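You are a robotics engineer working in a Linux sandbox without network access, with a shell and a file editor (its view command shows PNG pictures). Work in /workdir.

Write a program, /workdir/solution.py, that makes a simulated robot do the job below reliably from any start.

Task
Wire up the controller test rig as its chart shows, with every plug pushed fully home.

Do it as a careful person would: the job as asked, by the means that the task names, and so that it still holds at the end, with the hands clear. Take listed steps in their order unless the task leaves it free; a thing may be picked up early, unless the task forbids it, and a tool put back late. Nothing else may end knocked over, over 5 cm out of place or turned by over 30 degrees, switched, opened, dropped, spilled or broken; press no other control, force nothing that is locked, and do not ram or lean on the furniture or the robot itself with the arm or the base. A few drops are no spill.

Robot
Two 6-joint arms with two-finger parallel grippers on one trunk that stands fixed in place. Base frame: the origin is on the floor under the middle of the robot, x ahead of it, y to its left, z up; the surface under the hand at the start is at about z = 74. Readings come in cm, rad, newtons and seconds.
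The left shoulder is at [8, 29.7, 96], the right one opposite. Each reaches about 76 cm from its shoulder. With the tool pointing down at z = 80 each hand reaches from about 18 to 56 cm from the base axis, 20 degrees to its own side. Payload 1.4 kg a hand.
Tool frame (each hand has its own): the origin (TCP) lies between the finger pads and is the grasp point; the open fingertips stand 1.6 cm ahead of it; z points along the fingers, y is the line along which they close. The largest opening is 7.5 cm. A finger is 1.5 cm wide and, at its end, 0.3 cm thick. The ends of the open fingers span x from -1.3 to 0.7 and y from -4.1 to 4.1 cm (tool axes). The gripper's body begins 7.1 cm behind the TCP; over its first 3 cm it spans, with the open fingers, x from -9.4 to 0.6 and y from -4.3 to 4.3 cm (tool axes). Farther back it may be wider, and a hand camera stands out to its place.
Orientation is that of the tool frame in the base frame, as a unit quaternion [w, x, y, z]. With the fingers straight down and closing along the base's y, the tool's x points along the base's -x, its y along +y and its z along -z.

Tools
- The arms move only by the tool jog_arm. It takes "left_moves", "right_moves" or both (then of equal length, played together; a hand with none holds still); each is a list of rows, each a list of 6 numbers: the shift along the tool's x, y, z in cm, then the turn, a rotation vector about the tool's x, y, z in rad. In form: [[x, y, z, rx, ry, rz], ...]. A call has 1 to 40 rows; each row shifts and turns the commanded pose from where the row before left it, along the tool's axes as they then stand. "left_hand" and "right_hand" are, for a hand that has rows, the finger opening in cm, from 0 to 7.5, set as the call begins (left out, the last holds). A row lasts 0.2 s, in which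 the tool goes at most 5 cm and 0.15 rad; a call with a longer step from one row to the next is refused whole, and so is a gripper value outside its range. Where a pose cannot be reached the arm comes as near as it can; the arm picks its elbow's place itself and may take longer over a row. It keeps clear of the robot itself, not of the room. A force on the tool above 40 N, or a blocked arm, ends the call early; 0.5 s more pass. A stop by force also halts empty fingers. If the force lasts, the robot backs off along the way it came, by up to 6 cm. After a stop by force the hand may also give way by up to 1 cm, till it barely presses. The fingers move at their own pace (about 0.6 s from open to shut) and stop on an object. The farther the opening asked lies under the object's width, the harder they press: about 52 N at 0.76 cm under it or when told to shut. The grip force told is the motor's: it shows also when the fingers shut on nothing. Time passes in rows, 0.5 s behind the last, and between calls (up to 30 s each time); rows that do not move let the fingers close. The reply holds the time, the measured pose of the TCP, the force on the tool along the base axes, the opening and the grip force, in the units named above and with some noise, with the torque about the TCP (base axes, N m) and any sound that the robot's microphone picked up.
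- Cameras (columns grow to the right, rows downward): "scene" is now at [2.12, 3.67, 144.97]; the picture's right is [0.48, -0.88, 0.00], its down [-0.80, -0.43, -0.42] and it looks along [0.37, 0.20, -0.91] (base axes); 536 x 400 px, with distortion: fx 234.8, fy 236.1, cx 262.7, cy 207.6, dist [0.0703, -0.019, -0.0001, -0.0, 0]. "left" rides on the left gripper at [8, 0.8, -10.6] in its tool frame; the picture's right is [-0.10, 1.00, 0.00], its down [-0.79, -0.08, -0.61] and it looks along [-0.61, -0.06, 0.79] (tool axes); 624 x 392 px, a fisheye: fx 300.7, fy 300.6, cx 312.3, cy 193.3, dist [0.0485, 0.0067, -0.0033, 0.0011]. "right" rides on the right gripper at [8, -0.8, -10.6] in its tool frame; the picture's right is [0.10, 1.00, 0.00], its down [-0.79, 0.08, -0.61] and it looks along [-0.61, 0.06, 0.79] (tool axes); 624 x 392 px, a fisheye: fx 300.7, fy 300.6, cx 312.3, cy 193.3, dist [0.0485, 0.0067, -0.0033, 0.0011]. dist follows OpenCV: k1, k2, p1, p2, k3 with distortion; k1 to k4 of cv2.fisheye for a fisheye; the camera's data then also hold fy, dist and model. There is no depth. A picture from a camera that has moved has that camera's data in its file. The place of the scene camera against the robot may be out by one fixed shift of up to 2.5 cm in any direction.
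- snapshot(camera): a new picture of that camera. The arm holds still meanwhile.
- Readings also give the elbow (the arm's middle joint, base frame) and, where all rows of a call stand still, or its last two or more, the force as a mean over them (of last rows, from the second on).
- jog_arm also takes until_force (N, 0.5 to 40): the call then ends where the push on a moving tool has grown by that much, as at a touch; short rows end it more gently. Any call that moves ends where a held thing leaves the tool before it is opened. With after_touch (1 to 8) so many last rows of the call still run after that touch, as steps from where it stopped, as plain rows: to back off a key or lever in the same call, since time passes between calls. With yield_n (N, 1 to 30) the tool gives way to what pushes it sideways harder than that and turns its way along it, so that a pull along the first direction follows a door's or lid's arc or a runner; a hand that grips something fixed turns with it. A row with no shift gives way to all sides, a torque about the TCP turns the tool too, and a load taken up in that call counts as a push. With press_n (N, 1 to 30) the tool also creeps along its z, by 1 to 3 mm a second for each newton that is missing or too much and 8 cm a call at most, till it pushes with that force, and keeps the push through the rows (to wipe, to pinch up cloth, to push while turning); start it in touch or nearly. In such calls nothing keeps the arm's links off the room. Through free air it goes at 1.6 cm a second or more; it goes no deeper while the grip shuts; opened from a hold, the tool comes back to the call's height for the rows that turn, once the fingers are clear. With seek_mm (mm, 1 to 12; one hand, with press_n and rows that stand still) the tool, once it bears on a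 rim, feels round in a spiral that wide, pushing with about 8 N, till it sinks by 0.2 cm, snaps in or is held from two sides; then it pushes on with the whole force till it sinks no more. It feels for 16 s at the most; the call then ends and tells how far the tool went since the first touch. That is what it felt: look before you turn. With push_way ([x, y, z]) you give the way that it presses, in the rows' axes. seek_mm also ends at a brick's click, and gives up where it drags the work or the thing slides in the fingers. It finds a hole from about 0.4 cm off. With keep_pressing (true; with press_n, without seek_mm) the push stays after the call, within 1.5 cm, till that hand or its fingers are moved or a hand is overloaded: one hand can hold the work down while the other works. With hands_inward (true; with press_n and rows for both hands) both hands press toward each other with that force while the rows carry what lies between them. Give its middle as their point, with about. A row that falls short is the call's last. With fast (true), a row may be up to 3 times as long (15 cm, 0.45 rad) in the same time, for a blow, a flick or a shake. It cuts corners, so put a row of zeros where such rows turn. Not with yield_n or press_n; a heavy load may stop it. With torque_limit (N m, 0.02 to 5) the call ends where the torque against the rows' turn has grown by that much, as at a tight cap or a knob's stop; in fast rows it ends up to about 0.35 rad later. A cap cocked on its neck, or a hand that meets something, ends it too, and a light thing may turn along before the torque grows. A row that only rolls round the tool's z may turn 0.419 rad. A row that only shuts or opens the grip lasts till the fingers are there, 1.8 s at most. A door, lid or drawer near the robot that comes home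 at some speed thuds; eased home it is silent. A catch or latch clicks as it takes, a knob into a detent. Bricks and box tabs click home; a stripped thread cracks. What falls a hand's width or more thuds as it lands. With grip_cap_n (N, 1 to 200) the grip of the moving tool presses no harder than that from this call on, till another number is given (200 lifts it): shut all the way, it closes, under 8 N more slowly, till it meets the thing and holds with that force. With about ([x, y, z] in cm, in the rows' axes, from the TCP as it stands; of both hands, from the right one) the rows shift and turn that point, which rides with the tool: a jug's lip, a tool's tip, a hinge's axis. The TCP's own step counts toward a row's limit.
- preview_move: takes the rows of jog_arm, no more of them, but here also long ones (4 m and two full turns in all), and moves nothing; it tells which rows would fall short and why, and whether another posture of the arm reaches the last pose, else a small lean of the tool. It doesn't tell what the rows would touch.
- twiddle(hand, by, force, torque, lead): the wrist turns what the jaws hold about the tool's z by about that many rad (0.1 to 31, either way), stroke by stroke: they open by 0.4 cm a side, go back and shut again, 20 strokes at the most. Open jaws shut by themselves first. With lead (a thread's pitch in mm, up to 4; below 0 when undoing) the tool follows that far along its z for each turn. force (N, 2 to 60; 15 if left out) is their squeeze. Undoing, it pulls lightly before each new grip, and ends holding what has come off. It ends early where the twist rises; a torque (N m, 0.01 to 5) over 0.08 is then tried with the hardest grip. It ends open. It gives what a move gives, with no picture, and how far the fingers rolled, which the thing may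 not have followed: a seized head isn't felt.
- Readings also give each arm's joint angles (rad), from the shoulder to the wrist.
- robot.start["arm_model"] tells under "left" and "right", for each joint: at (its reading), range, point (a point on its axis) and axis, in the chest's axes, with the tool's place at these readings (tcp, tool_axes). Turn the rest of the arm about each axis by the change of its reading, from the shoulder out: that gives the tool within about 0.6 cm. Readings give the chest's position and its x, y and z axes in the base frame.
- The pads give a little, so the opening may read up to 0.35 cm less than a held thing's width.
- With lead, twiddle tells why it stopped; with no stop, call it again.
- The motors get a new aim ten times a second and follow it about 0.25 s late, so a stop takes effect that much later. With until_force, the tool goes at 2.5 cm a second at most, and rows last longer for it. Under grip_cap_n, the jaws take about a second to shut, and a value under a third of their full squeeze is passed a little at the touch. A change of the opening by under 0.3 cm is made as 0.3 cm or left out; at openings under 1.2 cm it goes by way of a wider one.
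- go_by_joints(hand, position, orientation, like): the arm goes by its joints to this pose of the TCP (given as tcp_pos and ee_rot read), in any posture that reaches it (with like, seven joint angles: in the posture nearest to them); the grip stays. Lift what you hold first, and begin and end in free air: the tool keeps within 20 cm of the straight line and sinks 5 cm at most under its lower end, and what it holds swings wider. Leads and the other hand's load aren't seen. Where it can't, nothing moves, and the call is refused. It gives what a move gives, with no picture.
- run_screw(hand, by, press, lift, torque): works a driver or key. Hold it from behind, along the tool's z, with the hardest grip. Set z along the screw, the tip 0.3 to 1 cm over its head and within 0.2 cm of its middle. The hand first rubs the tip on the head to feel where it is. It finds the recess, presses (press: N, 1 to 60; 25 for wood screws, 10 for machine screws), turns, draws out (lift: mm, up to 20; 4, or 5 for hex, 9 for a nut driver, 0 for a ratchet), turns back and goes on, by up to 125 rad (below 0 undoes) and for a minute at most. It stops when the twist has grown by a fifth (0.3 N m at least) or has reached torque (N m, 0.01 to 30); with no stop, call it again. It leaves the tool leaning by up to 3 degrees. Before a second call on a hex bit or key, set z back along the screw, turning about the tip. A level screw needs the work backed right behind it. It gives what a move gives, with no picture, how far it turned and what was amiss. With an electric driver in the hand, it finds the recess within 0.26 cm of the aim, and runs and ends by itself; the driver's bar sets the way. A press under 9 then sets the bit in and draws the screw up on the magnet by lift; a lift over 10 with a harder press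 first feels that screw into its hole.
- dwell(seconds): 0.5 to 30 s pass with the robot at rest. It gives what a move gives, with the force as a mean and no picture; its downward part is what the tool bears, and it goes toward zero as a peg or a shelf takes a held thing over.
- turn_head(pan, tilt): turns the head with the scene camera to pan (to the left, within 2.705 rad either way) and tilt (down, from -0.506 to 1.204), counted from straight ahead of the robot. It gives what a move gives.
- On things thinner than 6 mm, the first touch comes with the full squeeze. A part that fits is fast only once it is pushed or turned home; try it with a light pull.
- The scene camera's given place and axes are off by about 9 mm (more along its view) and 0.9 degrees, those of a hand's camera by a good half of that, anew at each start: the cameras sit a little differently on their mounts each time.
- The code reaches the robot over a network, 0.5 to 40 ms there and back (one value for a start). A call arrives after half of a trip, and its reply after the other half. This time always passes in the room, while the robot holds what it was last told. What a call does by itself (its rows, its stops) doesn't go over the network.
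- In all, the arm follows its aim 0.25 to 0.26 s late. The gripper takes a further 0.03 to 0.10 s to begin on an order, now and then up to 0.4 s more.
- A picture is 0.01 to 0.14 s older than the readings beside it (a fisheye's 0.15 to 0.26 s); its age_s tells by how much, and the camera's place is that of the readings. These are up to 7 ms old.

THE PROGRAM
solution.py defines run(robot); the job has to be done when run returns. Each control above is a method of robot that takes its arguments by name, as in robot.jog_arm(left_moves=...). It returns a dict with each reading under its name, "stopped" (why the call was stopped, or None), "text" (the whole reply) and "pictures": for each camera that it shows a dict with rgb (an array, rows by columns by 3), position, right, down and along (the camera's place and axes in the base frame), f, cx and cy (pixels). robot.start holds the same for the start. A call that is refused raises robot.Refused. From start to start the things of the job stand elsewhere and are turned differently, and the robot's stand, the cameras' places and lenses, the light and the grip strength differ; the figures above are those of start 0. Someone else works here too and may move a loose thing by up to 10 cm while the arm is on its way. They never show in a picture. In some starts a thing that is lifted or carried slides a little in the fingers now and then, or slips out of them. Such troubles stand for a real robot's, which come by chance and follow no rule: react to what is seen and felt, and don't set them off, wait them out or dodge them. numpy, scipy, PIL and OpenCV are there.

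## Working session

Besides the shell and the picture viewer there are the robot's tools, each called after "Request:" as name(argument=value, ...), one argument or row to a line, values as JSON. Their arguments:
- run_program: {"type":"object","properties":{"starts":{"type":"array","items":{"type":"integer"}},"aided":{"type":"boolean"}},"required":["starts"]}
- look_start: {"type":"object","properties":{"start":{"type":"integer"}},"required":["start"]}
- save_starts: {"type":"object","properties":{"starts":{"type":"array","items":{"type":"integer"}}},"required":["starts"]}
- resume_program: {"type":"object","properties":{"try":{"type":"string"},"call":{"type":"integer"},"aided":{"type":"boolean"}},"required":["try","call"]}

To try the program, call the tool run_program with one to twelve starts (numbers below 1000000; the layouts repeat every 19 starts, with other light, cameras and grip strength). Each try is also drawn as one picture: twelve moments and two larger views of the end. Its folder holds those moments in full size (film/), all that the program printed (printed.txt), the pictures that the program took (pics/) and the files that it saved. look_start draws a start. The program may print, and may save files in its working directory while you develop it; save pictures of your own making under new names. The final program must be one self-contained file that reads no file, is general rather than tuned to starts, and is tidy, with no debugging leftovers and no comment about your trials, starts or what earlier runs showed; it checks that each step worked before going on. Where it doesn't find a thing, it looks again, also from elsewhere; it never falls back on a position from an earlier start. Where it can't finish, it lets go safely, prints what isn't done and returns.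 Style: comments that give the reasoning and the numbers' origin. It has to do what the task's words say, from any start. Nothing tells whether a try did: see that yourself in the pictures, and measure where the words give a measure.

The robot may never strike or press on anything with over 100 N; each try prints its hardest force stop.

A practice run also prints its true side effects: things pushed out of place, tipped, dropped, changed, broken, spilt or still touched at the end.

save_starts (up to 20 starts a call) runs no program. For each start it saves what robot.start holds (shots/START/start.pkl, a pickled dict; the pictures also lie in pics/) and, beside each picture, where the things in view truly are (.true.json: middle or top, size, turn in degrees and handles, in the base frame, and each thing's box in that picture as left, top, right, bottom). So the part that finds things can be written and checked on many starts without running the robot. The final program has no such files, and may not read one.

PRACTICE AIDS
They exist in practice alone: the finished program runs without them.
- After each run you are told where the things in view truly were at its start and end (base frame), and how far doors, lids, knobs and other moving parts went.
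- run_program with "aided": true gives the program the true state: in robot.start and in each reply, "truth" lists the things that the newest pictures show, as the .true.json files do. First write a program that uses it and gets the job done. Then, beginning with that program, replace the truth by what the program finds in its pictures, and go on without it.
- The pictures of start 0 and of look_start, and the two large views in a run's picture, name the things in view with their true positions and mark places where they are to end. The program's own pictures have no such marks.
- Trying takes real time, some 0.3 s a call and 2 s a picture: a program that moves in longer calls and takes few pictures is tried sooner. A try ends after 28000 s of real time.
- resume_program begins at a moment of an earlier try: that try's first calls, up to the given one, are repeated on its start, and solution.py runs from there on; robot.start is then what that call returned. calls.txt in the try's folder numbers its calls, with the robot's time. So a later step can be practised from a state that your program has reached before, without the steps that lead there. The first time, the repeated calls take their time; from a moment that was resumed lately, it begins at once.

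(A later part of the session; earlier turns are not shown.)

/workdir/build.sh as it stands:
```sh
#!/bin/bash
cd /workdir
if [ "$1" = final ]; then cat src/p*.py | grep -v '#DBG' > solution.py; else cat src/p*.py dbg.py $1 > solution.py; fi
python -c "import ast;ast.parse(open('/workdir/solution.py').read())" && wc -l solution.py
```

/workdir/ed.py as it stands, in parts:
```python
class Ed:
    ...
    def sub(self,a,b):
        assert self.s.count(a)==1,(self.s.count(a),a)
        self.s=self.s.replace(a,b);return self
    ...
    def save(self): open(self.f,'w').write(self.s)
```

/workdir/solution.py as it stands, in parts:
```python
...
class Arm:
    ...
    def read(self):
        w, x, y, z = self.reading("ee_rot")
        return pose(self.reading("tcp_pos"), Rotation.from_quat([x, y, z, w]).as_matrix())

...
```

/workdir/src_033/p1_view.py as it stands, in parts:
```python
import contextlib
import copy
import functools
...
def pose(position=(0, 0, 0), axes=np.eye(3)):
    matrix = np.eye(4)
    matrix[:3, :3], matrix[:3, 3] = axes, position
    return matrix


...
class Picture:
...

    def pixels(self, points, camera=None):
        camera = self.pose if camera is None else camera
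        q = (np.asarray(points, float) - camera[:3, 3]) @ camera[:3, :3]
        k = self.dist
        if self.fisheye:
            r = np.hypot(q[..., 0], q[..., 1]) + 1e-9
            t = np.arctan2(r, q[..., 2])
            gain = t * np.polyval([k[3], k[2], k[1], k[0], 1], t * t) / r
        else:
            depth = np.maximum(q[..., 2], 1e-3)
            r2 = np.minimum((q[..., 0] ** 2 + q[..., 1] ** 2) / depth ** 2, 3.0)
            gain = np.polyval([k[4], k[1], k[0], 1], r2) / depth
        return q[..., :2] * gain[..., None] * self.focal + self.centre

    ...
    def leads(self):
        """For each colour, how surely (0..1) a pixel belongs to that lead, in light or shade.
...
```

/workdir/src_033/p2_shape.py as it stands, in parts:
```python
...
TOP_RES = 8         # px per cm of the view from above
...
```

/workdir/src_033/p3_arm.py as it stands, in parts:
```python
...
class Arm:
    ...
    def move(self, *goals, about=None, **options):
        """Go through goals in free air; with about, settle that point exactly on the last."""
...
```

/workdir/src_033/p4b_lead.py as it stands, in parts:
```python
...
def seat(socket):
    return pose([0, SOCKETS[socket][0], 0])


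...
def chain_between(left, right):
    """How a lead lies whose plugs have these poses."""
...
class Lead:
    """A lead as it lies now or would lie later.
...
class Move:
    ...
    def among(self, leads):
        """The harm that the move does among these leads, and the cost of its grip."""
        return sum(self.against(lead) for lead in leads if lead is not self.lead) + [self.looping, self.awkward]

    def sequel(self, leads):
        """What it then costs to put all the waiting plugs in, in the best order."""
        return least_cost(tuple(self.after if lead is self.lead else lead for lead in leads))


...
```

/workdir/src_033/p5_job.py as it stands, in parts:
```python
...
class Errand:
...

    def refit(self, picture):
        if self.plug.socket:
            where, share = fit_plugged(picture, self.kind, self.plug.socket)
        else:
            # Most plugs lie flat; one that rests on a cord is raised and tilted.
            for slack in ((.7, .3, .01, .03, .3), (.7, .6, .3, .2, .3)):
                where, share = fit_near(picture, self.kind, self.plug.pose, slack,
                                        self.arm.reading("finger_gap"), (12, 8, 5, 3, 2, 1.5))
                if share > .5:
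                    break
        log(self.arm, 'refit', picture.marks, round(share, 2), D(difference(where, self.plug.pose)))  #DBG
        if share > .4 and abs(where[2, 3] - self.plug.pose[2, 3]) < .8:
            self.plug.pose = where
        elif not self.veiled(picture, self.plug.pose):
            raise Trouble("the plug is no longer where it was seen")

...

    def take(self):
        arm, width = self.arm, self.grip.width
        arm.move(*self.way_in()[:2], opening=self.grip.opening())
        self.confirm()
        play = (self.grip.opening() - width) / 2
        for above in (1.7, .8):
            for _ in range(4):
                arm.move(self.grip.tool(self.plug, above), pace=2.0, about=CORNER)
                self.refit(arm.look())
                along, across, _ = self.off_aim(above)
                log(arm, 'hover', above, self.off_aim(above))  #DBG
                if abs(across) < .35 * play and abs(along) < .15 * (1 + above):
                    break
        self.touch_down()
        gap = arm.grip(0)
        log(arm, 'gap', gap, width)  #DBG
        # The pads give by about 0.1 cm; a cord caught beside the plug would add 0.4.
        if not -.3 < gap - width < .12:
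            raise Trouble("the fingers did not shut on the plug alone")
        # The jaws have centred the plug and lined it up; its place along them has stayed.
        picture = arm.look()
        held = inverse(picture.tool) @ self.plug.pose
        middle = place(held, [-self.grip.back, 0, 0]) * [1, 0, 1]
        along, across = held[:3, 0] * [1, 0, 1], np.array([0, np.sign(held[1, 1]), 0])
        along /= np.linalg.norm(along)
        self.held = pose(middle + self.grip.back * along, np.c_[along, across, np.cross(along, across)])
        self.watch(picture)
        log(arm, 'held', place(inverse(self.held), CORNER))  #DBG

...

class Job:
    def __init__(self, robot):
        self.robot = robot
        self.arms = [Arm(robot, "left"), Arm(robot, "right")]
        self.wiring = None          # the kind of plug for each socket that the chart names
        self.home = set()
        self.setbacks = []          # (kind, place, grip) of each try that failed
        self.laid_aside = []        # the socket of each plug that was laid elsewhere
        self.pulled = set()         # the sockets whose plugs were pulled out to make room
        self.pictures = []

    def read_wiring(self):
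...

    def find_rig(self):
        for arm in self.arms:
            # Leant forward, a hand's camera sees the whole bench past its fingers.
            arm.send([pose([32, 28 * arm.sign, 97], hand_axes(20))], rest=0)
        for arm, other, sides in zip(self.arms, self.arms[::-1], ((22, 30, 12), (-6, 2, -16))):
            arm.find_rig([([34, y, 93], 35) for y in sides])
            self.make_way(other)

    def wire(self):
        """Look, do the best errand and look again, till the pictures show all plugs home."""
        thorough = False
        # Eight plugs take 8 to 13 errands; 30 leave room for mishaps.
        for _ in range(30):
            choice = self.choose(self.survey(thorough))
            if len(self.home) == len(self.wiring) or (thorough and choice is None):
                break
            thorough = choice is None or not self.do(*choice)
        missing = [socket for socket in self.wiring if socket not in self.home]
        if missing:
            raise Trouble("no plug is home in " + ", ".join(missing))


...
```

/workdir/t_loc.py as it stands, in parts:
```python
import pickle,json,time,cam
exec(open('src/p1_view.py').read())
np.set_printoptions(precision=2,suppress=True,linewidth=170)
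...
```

```bash
cd /workdir && cat src/p4_room.py src/p4b_lead.py
```

```text
# ---------------------------------------------------------------- room for the hand

LOOKING = 3.0       # the fingers' opening while the hands look at the bench
SUPPLY = np.array([(x, y, z) for x in (0, 10) for y in FRONTS[2][:2] for z in (MAT, FRONTS[2][2])])


def hand_points(opening):
    """Points on the hand's outside in the tool frame: fingers, rail, camera and motor."""
    half = opening / 2
    far_edge = np.array([(-.58, half + .3, 1.6), (-2.66, half + .7, -1), (-4, half + 1, -2.2),
                         (-6.5, half + 1.6, -3.8), (-9.4, half + 2.7, -5.5), (-9.4, 4.3, -9.5)])
    points = np.vstack([np.linspace(far_edge[:-1], far_edge[1:], 6).reshape(-1, 3),
                        [(.55, half + .3, 1.6), (.6, half + 2.7, -6.5), (.6, 4.3, -9.5),
                         (10.2, 2.3, -12.5), (8.7, 2.3, -14), (-11.5, 3, -15)]])
    return np.vstack([points, points * [1, -1, 1]])


def hand_fits(tool, opening):
    """Whether the hand keeps off the wall, the fronts, the pad on the dock and the monitor."""
    x, y, z = place(tool, hand_points(opening)).T
    hits = (y > WALL) | ((x > 1) & (y > 12) & (z < 7.5)) | ((x > 2) & (y < -20) & (z < 15))
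    for left, right, top, _ in FRONTS:
        hits |= (x > -.1) & (y < left + .3) & (y > right - .3) & (z < top + .2)
    return not hits.any()


class Plug:
    """A plug as it was last seen, with the pictures that both hands took of the bench then."""

    def __init__(self, name, where, pictures, socket=None):
        self.name, self.kind, self.pose, self.pictures = name, KINDS[name], where, pictures
        self.socket = socket        # the socket that it hangs in, if it isn't on the mat
        self.goal = socket          # the socket that it is to go into
        self.nearest = min(pictures, key=lambda picture: abs(picture.pose[1, 3] - where[1, 3]))

    def at(self, back):
        return place(self.pose, [-back, 0, 0])

    def lies_on(self):
        """The colours of the cords that its own crosses on top: in the picture it cuts them in two."""
        pieces = {colour: cv2.connectedComponents((shown > .5).astype(np.uint8))[1]
                  for colour, shown in self.nearest.leads.items()}
        own = pieces[self.kind.colour]
        body = fill_hulls(self.nearest, [place(self.pose, self.kind.parts[0])]) > 0
        piece = np.bincount(own[body & (own > 0)], minlength=1).argmax()
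        rim = cv2.dilate(((own == piece) & (own > 0)).astype(np.uint8), np.ones((9, 9))) > 0
        return {colour for colour in COLOURS if (np.bincount(pieces[colour][rim])[1:] > 5).sum() > 1}


class Grip:
    """A way to take a plug: the hand's lean (degrees), and how far behind the shoulder
    the fingers' lowest corner comes down. The hand may be tilted to the right (degrees),
    away from the wall; a reversed hand faces the plug's cord."""

    def __init__(self, kind, lean, back, tilt=0, reverse=False):
        self.lean, self.back, self.tilt, self.reverse = lean, back, tilt, reverse
        self.width = kind.width
        self.room = 0.0             # free width (cm) beside the plug, where the fingers go
        self.straddles = False      # whether another cord would run between the fingers
        self.shed = 0.0             # how far to draw the plug back from under a cord on its nose

    def measure(self, plug, cords):
        """Note what lies in this grip's way; cords are points in the plug's level frame."""
        underside = plug.pose[2, 3] - plug.kind.height / 2
        along, across, height = (cords[cords[:, 2] > underside - .3] - [0, 0, underside]).T
        across = abs(across) - self.width / 2
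        # A finger is 1.13 cm wide at its end, and widens at 39 degrees and thickens at 10 from there.
        ahead = (along + self.back) * (-1 if self.reverse else 1)
        rear, front = np.maximum(0, np.tan(np.radians([self.lean, 39 - self.lean])))
        beside = (ahead > -.3 - rear * height) & (ahead < 1.3 + front * height)
        self.room = (across - .2 * height)[beside].min(initial=3.0)
        self.straddles = bool((across[beside] < .1).any())
        nose = along[(across < .1) & (along > -self.back) & (along < plug.kind.tip + .6)]
        self.shed = plug.kind.tip + 1 - nose.min() if len(nose) else 0.0

    def axes(self, yaw):
        return turn([np.radians(self.tilt), 0, 0]) @ hand_axes(self.lean, yaw + np.pi * self.reverse)

    def opening(self):
        # Each finger needs its 0.3 cm of thickness and some air out of the room beside the plug.
        return self.width + 2 * np.clip(.55 * (self.room - .2), .3, .8)

    def tool(self, plug, above=0.0):
        axes = self.axes(yaw_of(plug.pose))
        corner = plug.at(self.back) + [0, 0, above - plug.kind.height / 2]
        tool = pose(corner - axes @ CORNER, axes)
        # Leant backward, the fingers' other corner is the lower one; tilted, one finger is lower.
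        tool[2, 3] += 1.13 * max(0, axes[2, 0]) + abs(axes[2, 1]) * self.opening() / 2
        return tool

    def carried(self, plug, where):
        """The tool's pose, no longer tilted, when it has brought the plug to this pose."""
        return where @ inverse(plug.pose) @ Grip(plug.kind, self.lean, self.back, 0, self.reverse).tool(plug)


def fill_hulls(picture, solids):
    """A mask of the pixels that these convex solids (rig frame) cover, and 2 px round them."""
    mask = np.zeros(picture.grey.shape, np.uint8)
    for solid in solids:
        cv2.fillConvexPoly(mask, cv2.convexHull(picture.pixels(solid).round().astype(np.int32)), 1)
    return cv2.dilate(mask, np.ones((5, 5)))


def cords_near(plug):
    """Points of the other plugs and cords round a plug, in its level frame.

    Plugged cords hang up to 3 cm over the mat, so one picture would misplace them.
    A point counts where both hands' cameras show the same colour, or can't see it.
    """
    kind = plug.kind
    grid = np.stack(np.meshgrid(np.arange(-8.5, 3, .1), np.arange(-4, 4.05, .1), np.arange(MAT + .2, .3, .35)), -1)
    grid = grid.reshape(len(grid), -1, 3)
    points = place(pose([*plug.pose[:2, 3], 0], heading(yaw_of(plug.pose))), grid)
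    own = [place(plug.pose, part) for part in kind.parts + [cone(-kind.length, .3, -8.5, .5)]]
    low = grid[..., 2] < plug.pose[2, 3] + kind.height / 2
    shown, blind = [], []
    for picture in plug.pictures:
        uv = picture.pixels(points).astype(np.float32)
        hand = [place(picture.tool, part) for parts in finger_parts(LOOKING) for part in parts]
        masks = [picture.leads[colour] for colour in COLOURS]
        masks += [fill_hulls(picture, solids) for solids in (own, hand, [SUPPLY])]
        *colours, on_plug, on_hand, on_supply = (cv2.remap(mask, uv, None, cv2.INTER_LINEAR) > .4 for mask in masks)
        colours[COLOURS.index(kind.colour)] &= ~on_plug & (abs(grid[..., 1]) > kind.width / 2 + .6)
        colours[COLOURS.index("blue")] &= ~on_supply
        shown.append(colours)
        blind.append([on_plug & low & (picture is not plug.nearest) | on_hand | on_supply | ~picture.holds(uv)])
    shown, blind = np.array(shown), np.array(blind)
    taken = ((shown | blind).all(0) & shown.any(0)).any(0)
    # Nothing else can be inside the plug or under it.
    taken &= (abs(grid[..., 1]) > kind.width / 2) | (abs(grid[..., 0] + 2) > 2) | ~low
    return grid[taken & (points[..., 0] < -.3)]


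# ---------------------------------------------------------------- how the leads move
# A lead is stiff enough to turn and drag its other plug, and its cord can cover or hook
# other plugs. To foresee this it is taken as a chain of points (x + iy) on the mat,
# from the left plug's shoulder to the right one's: 3 links of plug, 34 cm of cord, 3 of plug.

LINKS = np.r_[1.3, 1.3, 1.2, np.full(17, 2.0), 1.2, 1.3, 1.3]
RUN = np.r_[0, np.cumsum(LINKS)]
BEFORE = np.tri(24, 23, -1)                                 # the links that lead to each point
RIGID = np.eye(19)[np.clip(np.arange(23) - 2, 0, 18)]       # a plug's links share one angle
KINKS = np.diff(np.eye(19), axis=0)
BENDING = KINKS.T @ (KINKS / np.r_[1, np.full(16, 2), 1][:, None])
# The cord keeps the U in which it was laid. Its curl and the frictions (per unit of bending
# stiffness) are fitted to how far one plug turns when the other is moved: good to 10 degrees.
CURL = 3.67 * np.clip((np.r_[0, 1:34:2, 34] - 9.75) / 14.5, 0, 1)
LOOSE = np.r_[.0013 * np.clip((RUN[:-3] - 4) / 4, 0, 1), .0072, .0006, .0072]
FAST = np.r_[np.zeros(20), np.ones(4)]
# Takes a chain to points 1 cm apart, so that their index tells how far along the lead they are.
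EVEN = np.array([np.interp(np.linspace(0, RUN[-1], 43), RUN, unit) for unit in np.eye(24)])


def flat(point):
    return complex(*point[:2])


def seat(socket):
    return pose([0, SOCKETS[socket][0], 0])


def bent(chain, shoulder, yaw, firmness, anchors, friction):
    """The chain that bends least and rubs least on its way from the anchors.

    Its first plug is held at shoulder, and turned to yaw by a spring of that firmness.
    """
    angles = np.unwrap(np.angle(-np.diff(chain)))[2:-2]
    for k in range(5):
        steps = -LINKS * np.exp(1j * RIGID @ angles)
        miss, slopes = shoulder + BEFORE @ steps - anchors, (BEFORE * 1j * steps) @ RIGID
        # Dry friction is met as springs that are the softer, the farther a point slides.
        weight = friction / (np.hypot(abs(miss), .02) if k else .3)
        normal = BENDING + (slopes.conj().T @ (slopes * weight[:, None])).real
        pull = BENDING @ (angles - CURL) + (slopes.conj().T @ (weight * miss)).real
        normal[0, 0] += firmness
        pull[0] += firmness * (angles[0] - yaw)
        angles = angles - np.clip(np.linalg.solve(normal, pull), -.5, .5)
    return shoulder - BEFORE @ (LINKS * np.exp(1j * RIGID @ angles))


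def chain_between(left, right):
    """How a lead lies whose plugs have these poses."""
    chain = -BEFORE @ (LINKS * np.exp(1j * (yaw_of(left) + RIGID @ CURL)))
    anchors = flat(right[:3, 3]) + (RUN - RUN[-1]) * np.exp(1j * yaw_of(right))
    for hold in (.002, .02, 1):
        chain = bent(chain, flat(left[:3, 3]), yaw_of(left), 1e4, anchors, hold * FAST)
    return chain


def ramp(value, none, full):
    return np.clip((value - none) / (full - none), 0, 1)


def covered(kind, line, cord):
    """The cost of a cord near the plug that a line begins with.

    10 stands for a grip that is spoilt, where one more pick costs 4. A finger needs
    about 1.2 cm beside the plug, and a cord lies up to 1.5 cm off its line.
    """
    return 10 * ramp(abs(line[1:4, None] - cord).min() - kind.width / 2, 2.9, .8) ** 2


class Lead:
    """A lead as it lies now or would lie later.

    ends holds the plug at its left and at its right end, or None once that is home.
    """

    def __init__(self, chain, ends):
        self.chain, self.ends = chain, ends
        self.line = chain @ EVEN

    def insertions(self):
        return [Move(self, end) for end in (0, 1) if self.ends[end]]


class Move:
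    """One end of a lead is taken to its socket, or laid down at a spot (x + iy)."""

    def __init__(self, lead, end, spot=None):
        self.lead, self.plug, self.parks = lead, lead.ends[end], spot is not None
        # The right end is worked out as the left one of the mirrored lead.
        mirror = np.conj if end else np.asarray
        chains = [mirror(lead.chain[::-1] if end else lead.chain)]
        start, yaw = chains[0][0], np.angle(chains[0][0] - chains[0][1])
        goal = mirror(spot if self.parks else flat(seat(self.plug.goal)[:3, 3]))
        before = goal if self.parks else goal - 3.5
        way = [(start + share * (before - start), (1 - share) * yaw) for share in (.25, .5, .75, 1)] + [(goal, 0)]
        # A plug that is laid down keeps a quarter of the turn that is forced on it.
        firmness = .03 if self.parks else 1e4
        for step in way:
            chains.append(bent(chains[-1], *step, firmness, chains[-1], LOOSE + FAST * (not lead.ends[1 - end])))
        # With the lines halfway between these steps too, no plug that is passed lies over 0.8 cm from one.
        self.sweep = np.repeat(mirror(chains) @ EVEN, 2, axis=0)
        self.sweep = (self.sweep[1:] + self.sweep[:-1]) / 2
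        last = mirror(chains[-1])
        height = MAT + self.plug.kind.height / 2 if self.parks else 0
        self.goal = pose([last[0].real, last[0].imag, height], heading(np.angle(last[0] - last[1])))
        self.after = Lead(last[::-1] if end else last,
                          [None if plug is self.plug and not self.parks else plug for plug in lead.ends])
        # A lead whose ends come too near or pass each other makes a loop.
        self.looping = 15 * ramp(abs(self.sweep[2:, :10, None] - self.sweep[2:, None, -10:]).min(), 2.6, 1)
        # The hand can't lean over a plug that lies crosswise or close before the fronts.
        self.awkward = 4 * ramp(abs(yaw), .7, 1.1) + 4 * ramp(start.real, -3.5, -2)
        self.awkward += covered(self.plug.kind, self.sweep[0], self.sweep[0, 14:])
        self.against = functools.cache(self.against)

    def against(self, other):
        """What the move does to another lead, and how much that lead is in the way of its grip."""
        harm = 0.0
        for plug, line in zip(other.ends, (other.line, other.line[::-1])):
            if plug:
                near = ramp(abs(self.sweep[..., None] - line[:16]), 1.7, .7)
                # The first 7 cm are carried over the other plug; the rest would shove or hook it.
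                harm += 4 * near[2:, 7:, :4].max()
                # A cord that runs under the other one and is carried over it winds round it.
                if self.plug.kind.colour in plug.lies_on:
                    harm += 9 * near[3:, :7, :8].max()
                # A cord that lies across the lifted part takes its own plug along.
                lifted = near[0] * np.outer(ramp(np.arange(43), 15, 6), ramp(np.arange(16), 16, 6))
                harm += (1 if plug.kind.colour in self.plug.lies_on else 8) * lifted.max()
        return np.array([harm, covered(self.plug.kind, self.sweep[0], other.line)])

    def among(self, leads):
        """The harm that the move does among these leads, and the cost of its grip."""
        return sum(self.against(lead) for lead in leads if lead is not self.lead) + [self.looping, self.awkward]

    def sequel(self, leads):
        """What it then costs to put all the waiting plugs in, in the best order."""
        return least_cost(tuple(self.after if lead is self.lead else lead for lead in leads))


@functools.lru_cache(maxsize=5000)
def least_cost(leads):
    return min((move.among(leads).sum() + move.sequel(leads) for lead in leads for move in lead.insertions), default=0)
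```

```bash
cd /workdir && ./build.sh final && python -m pyflakes solution.py 2>&1 | head; awk 'length>118{print FILENAME": "FNR": "length}' solution.py; grep -n -i -E "trial|start [0-9]|layout|earlier|debug|TODO" solution.py; cat dbg.py | head -80; cat stress.py | head -80
```

```text
1733 solution.py
python3.13: No module named pyflakes
solution.py: 567: 119
solution.py: 1161: 119
solution.py: 1191: 119
solution.py: 1352: 121
solution.py: 1555: 120
solution.py: 1654: 120
279:    trials = []
288:                trials.append((score, frame @ pose(plane[v, u] - PLANE[box][0, 0])))
290:    for _, frame in sorted(trials, key=lambda trial: -trial[0])[:6]:
1623:        trials = []
1628:                trials.append((cost + .3 * max(0, across), Errand(arm, move, grip), move))
1629:        for cost, errand, move in sorted(trials, key=lambda trial: trial[0]):


np.set_printoptions(precision=2,suppress=True,linewidth=250)
def D(d): return np.r_[d[:3]*10,np.degrees(d[3:])]
LOGF=[];NP=[0];SEEN=set()
def log(arm,*a):
    if not LOGF: LOGF.append(open('log.txt','w'))
    if arm is None: return print('0 - #0',*a,file=LOGF[0],flush=True)
    if a[0]=='jog':
        import re
        key=re.sub(r'[-\d.]+','#',arm.reply['text'])
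        if key not in SEEN: SEEN.add(key);print('%.0f %s #%d TEXT'%(arm.reply['clock'],arm.side[0],NP[0]),' | '.join(l for l in arm.reply['text'].split('\n') if not re.match('(clock|left_|right_|chest|head|(left|right) joints)',l))[:900],file=LOGF[0],flush=True)
    if a[0]=='jog' and not a[-1] and not arm.reply.get('heard'): return
    if a[0]=='jog': a=a[:3]+((a[3] or '')[:300],arm.reply.get('heard'),arm.reading('ft_force'),arm.reading('wrist_torque'),arm.tool()[:3,3],arm.angles())
    if a[0]=='look' and a[1]>=5 and np.abs(a[2][:3]).max()<4: return
    if a[0]=='preview' and 'every row' in a[1]: return
    print('%.0f %s #%d'%(arm.reply['clock'],arm.side[0],NP[0]),*a,file=LOGF[0],flush=True)
_snap=Arm.snapshot
def _snapshot(self):
    NP[0]+=1;return _snap(self)
Arm.snapshot=_snapshot
TOPS=[]
def draw_top(job,plugs,leads,choice):
    chosen,spot=(choice[0].plug,choice[1].goal if choice[1].parks else None) if choice else (None,None)
    if not job.pictures: return
    X,Y=np.meshgrid(3-np.arange(34*9)/9,38-np.arange(74*9)/9,indexing='ij')
    P=np.stack([X,Y,np.full(X.shape,MAT+.4)],-1);ps=job.pictures[:2]
    im=np.where((Y>0)[...,None],ps[0].sample(ps[0].rgb,P),ps[-1].sample(ps[-1].rgb,P))
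    im=np.ascontiguousarray(np.clip(im*140/ps[0].level,0,255).astype(np.uint8))
    px=lambda q:(np.c_[38-np.reshape(q,(-1,2))[:,1],3-np.reshape(q,(-1,2))[:,0]]*9).round().astype(np.int32)
    for pl in plugs:
        c=place(pose([*pl.pose[:2,3],0],heading(yaw_of(pl.pose))),cords_near(pl))
        for u,v in np.unique(px(c[:,:2]),axis=0):
            if 0<=v<im.shape[0] and 0<=u<im.shape[1] and (u+v)%2: im[v,u]=255
        cv2.polylines(im,[px([pl.at(0)[:2],pl.at(2.7)[:2]])],False,(0,0,0),1)
    if chosen is not None:
        cv2.circle(im,tuple(map(int,px(chosen.at(1.3)[:2])[0])),22,(255,0,255),1)
        cv2.polylines(im,[px(np.c_[choice[1].sweep[-1].real,choice[1].sweep[-1].imag])],False,(255,0,255),1)
        if spot is not None: cv2.circle(im,tuple(map(int,px(spot[:2,3])[0])),6,(255,0,255),2)
    cv2.putText(im,'%d t%.0f'%(len(TOPS),job.arms[0].reply['clock']),(3,300),0,.5,(255,255,0),1)
    TOPS.append(im);ims=TOPS+[im*0]*(-len(TOPS)%3)
    cv2.imwrite('tops.png',np.vstack([np.hstack(ims[i:i+3]) for i in range(0,len(ims),3)])[...,::-1])
    import pickle
    with open('tops.pkl','ab') as f: pickle.dump(dict(n=NP[0],home=set(job.home),pics=[(p.pose,p.tool,p.marks) for p in job.pictures],mats=[a.mat for a in job.arms],plugs=[(p.name,p.pose,p.socket) for p in plugs],chosen=plugs.index(chosen) if chosen in plugs else None,spot=spot),f)
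# practice only: injected troubles
RNG=[None];LEFT={}
def rng(arm):
    if RNG[0] is None: RNG[0]=np.random.default_rng(int(abs(arm.first_picture.rgb.sum()))%100000+SEED)
    return RNG[0]
def chance(arm,key):
    p,n=RATES.get(key,(0,0))
    if LEFT.setdefault(key,n)>0 and rng(arm).random()<p:
        LEFT[key]-=1;return True
_watch=Errand.watch
def watch(self,picture=None):
    a=self.arm
    if picture is None and self.held is not None:
        w=a.tool()@self.held
        if w[0,3]+self.kind.tip<-.4 and w[2,3]>-1.5:
            if chance(a,'drop'):
                log(a,'INJECT drop',w[:3,3]);a.grip(self.grip.width+1.2);a.grip(0)
            elif chance(a,'slide'):
                s=rng(a).uniform(-1,1,3)*[.45,.25,.15];log(a,'INJECT slide',s)
                c=pose([-self.grip.back,0,0])
                self.held=self.held@c@pose([s[0],0,s[1]],turn([0,s[2],0]))@inverse(c)
    return _watch(self,picture)
Errand.watch=watch
_survey=Job.survey
def survey(self,thorough):
    plugs=_survey(self,thorough);a=self.arms[0]
    if plugs and chance(a,'moved'):
        s=rng(a).uniform(-1,1,2)*[4,9]*rng(a).choice([.2,1]);c=rng(a).choice([p.kind.colour for p in plugs]);log(a,'INJECT moved',c,s)
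        self.fake=(c,s)
    return plugs
Job.survey=survey
_do=Job.do
def do(self,errand,move):
    if getattr(self,'fake',None):
        s=self.fake[1];self.fake=None;p=errand.plug.pose
        errand.plug.pose=nudged(p,[np.clip(p[0,3]+s[0],-13,-4)-p[0,3],np.clip(p[1,3]+s[1],-26,24)-p[1,3],0,0,0,0])
    return _do(self,errand,move)
Job.do=do
_choose=Job.choose
def choose(self,plugs):
    a=self.arms[0]
    if plugs and chance(a,'shuffle'):
        leads=self.leads(plugs);opts=[]
        for p in plugs:
            if p.socket: continue
            lead=next(l for l in leads if p in l.ends)
            for _ in range(2):
                m=Move(lead,lead.ends.index(p),complex(rng(a).uniform(-13,-5),np.clip(p.pose[1,3]+rng(a).uniform(-8,8),-28,26)))
                r=rng(a).uniform(0,5)
                opts+=[(r+c+m.looping,m,g) for c,g,f in self.grips(p) if not f]
        c=self.first_in_reach(opts,99)
        if c:
            log(a,'INJECT shuffle');draw_top(self,plugs,leads,c);return c
    return _choose(self,plugs)
Job.choose=choose
```

```bash
cd /workdir && cat > chk.py <<'EOF'
import ast,re,sys
src=open('solution.py').read();tree=ast.parse(src)
names=[n.id for n in ast.walk(tree) if isinstance(n,ast.Name) and isinstance(n.ctx,ast.Load)]
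attrs=[n.attr for n in ast.walk(tree) if isinstance(n,ast.Attribute) and isinstance(n.ctx,ast.Load)]
for n in tree.body:
    if isinstance(n,(ast.Import,ast.ImportFrom)):
        for a in n.names:
            if (a.asname or a.name) not in names: print('unused import',a.name)
    if isinstance(n,ast.Assign):
        for t in ast.walk(n.targets[0]):
            if isinstance(t,ast.Name) and t.id not in names: print('unused global',t.id)
for f in ast.walk(tree):
    if isinstance(f,(ast.FunctionDef,ast.ClassDef)) and f.name not in names+attrs and not f.name.startswith('__'): print('unused def',f.name)
    if isinstance(f,ast.FunctionDef):
        loads={n.id for n in ast.walk(f) if isinstance(n,ast.Name) and isinstance(n.ctx,ast.Load)}
        for n in ast.walk(f):
            if isinstance(n,ast.Name) and isinstance(n.ctx,ast.Store) and n.id not in loads and n.id!='_': print('unused local',f.name,n.id)
        for a in f.args.args:
            if a.arg not in loads and a.arg!='self': print('unused arg',f.name,a.arg)
for n in ast.walk(tree):
    if isinstance(n,ast.Attribute) and isinstance(n.ctx,ast.Store) and n.attr not in attrs: print('unused attr',n.attr)
print('no docstring:',[f.name for f in ast.walk(tree) if isinstance(f,(ast.FunctionDef,ast.ClassDef)) and not ast.get_docstring(f) and f.end_lineno-f.lineno>7])
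EOF
python chk.py; for n in 567 1161 1191 1352 1555 1654; do sed -n ${n}p solution.py; done
echo; grep -h " mount " runs/02[89]*/log.txt runs/03*/log.txt | awk '{print $5}' | sort -n | head -4; grep -h " chart " runs/02[89]*/log.txt runs/03*/log.txt | sed 's/.*\[//;s/\]//' | awk '{d=$2-$1; print $2, d}' | sort -k2 -n | head -4;  grep -h " chart " runs/02[89]*/log.txt runs/03*/log.txt | head -3
```

```text
no docstring: ['Job', 'run', '__init__', 'pixels', '__init__', '__init__', '__init__', 'refit', 'take', '__init__']
    left, top, width, height = cv2.boundingRect(cv2.dilate((ink >= .45 * ink.max()).astype(np.uint8), np.ones((3, 5))))
    return min((move.among(leads).sum() + move.sequel(leads) for lead in leads for move in lead.insertions), default=0)
            if share > .5 and np.linalg.norm(where[:3, 3] - self.plug.pose[:3, 3]) > (.3 if picture.marks >= 5 else 1):
        """A plug can pivot in the fingers. The hand follows as far as it has room; the socket sets the rest straight."""
            leads.append(Lead(chain_between(*(plug.pose if plug else seat(s) for plug, s in zip(ends, sockets))), ends))
                clear = free[(-line[:5].real * TOP_RES).astype(int), ((40 - line[:5].imag) * TOP_RES).astype(int)].min()

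0.8513513513513513
0.8513513513513513
0.8533333333333334
0.8571428571428571
1.85 0.14
1.84 0.15
1.84 0.15
1.88 0.16
0 - #0 chart yellow [('DATA', 'PAD 1'), ('DATA', 'PAD 2')] [1.58 1.85]
0 - #0 chart yellow [('DATA', 'PAD 1'), ('DATA', 'PAD 2')] [1.62 1.86]
0 - #0 chart yellow [('DATA', 'PAD 1'), ('DATA', 'PAD 2')] [1.72 1.88]
```

```bash
cd /workdir && cp -r src src_034 && python - <<'EOF'
from ed import Ed
Ed('src/p1_view.py').sub('import contextlib\n','''"""Wire up the controller test rig as its chart shows.

1. Each hand finds the rig by the lettering on the devices' fronts. Every later picture is
   placed by the same landmarks, because the motors' readings are out by more than a socket is wide.
2. The chart is read, and the plugs are found on the mat by their colours and outlines.
3. The plug that disturbs the other leads least is taken, steered to its socket under the hand's
   camera and pushed till it snaps. A plug that lies badly is first laid down elsewhere.
4. After each errand the bench is looked at anew, so a lead that was moved or let fall is simply
   found again. The job ends when the pictures show every plug home, with both hands high above.

Lengths are in cm, forces in N and angles in rad, unless degrees are named.
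"""
import contextlib
''').sub('''    def pixels(self, points, camera=None):
''','''    def pixels(self, points, camera=None):
        """Where points show in the picture, by OpenCV's lens models."""
''').sub('''    trials = []
''','''    candidates = []
''').sub('trials.append((score, frame','candidates.append((score, frame').sub('sorted(trials, key=lambda trial: -trial[0])[:6]','sorted(candidates, key=lambda candidate: -candidate[0])[:6]').save()
Ed('src/p2b_chart.py').sub('''    left, top, width, height = cv2.boundingRect(cv2.dilate((ink >= .45 * ink.max()).astype(np.uint8), np.ones((3, 5))))
''','''    letters = (ink >= .45 * ink.max()).astype(np.uint8)
    left, top, width, height = cv2.boundingRect(cv2.dilate(letters, np.ones((3, 5))))
''').save()
Ed('src/p4b_lead.py').sub('''    return min((move.among(leads).sum() + move.sequel(leads) for lead in leads for move in lead.insertions), default=0)
''','''    moves = [move for lead in leads for move in lead.insertions]
    return min((move.among(leads).sum() + move.sequel(leads) for move in moves), default=0)
''').save()
Ed('src/p5_job.py').sub('''            if share > .5 and np.linalg.norm(where[:3, 3] - self.plug.pose[:3, 3]) > (.3 if picture.marks >= 5 else 1):
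''','''            shift = np.linalg.norm(where[:3, 3] - self.plug.pose[:3, 3])
            # With few landmarks in view, the picture's own place may be out by a centimetre.
            if share > .5 and shift > (.3 if picture.marks >= 5 else 1):
''').sub('''        """A plug can pivot in the fingers. The hand follows as far as it has room; the socket sets the rest straight."""
''','''        """A plug can pivot in the fingers. The hand follows as far as it has room; the socket does the rest."""
''').sub('''            leads.append(Lead(chain_between(*(plug.pose if plug else seat(s) for plug, s in zip(ends, sockets))), ends))
''','''            left, right = (plug.pose if plug else seat(s) for plug, s in zip(ends, sockets))
            leads.append(Lead(chain_between(left, right), ends))
''').sub('''                clear = free[(-line[:5].real * TOP_RES).astype(int), ((40 - line[:5].imag) * TOP_RES).astype(int)].min()
''','''                rows, columns = (np.array([-line[:5].real, 40 - line[:5].imag]) * TOP_RES).astype(int)
                clear = free[rows, columns].min()
''').sub('''        trials = []
''','''        errands = []
''').sub('trials.append((cost + .3','errands.append((cost + .3').sub('sorted(trials, key=lambda trial: trial[0])','sorted(errands, key=lambda entry: entry[0])'
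).sub('''        # Eight plugs take 8 to 13 errands; 30 leave room for mishaps.
''','''        # One errand for each of the eight plugs; the rest leave room for laying aside and for mishaps.
''').sub('''    def refit(self, picture):
''','''    def refit(self, picture):
        """Renew the plug's pose from a close picture, in which the fingers may hide part of it."""
''').sub('''    def take(self):
''','''    def take(self):
        """Steer the open fingers down astride the plug, shut them and see how they hold it."""
''').sub('''class Job:
''','''class Job:
    """What is known about the bench, and the choice of what to do next."""

''').sub('''    def find_rig(self):
        for arm in self.arms:
''','''    def find_rig(self):
        """Each arm finds the rig for itself, from up to three places."""
        for arm in self.arms:
''').save()
EOF
./build.sh final && python chk.py; ./build.sh
```

```text
1757 solution.py
no docstring: ['run', '__init__', '__init__', '__init__', '__init__', '__init__']
1826 solution.py
```

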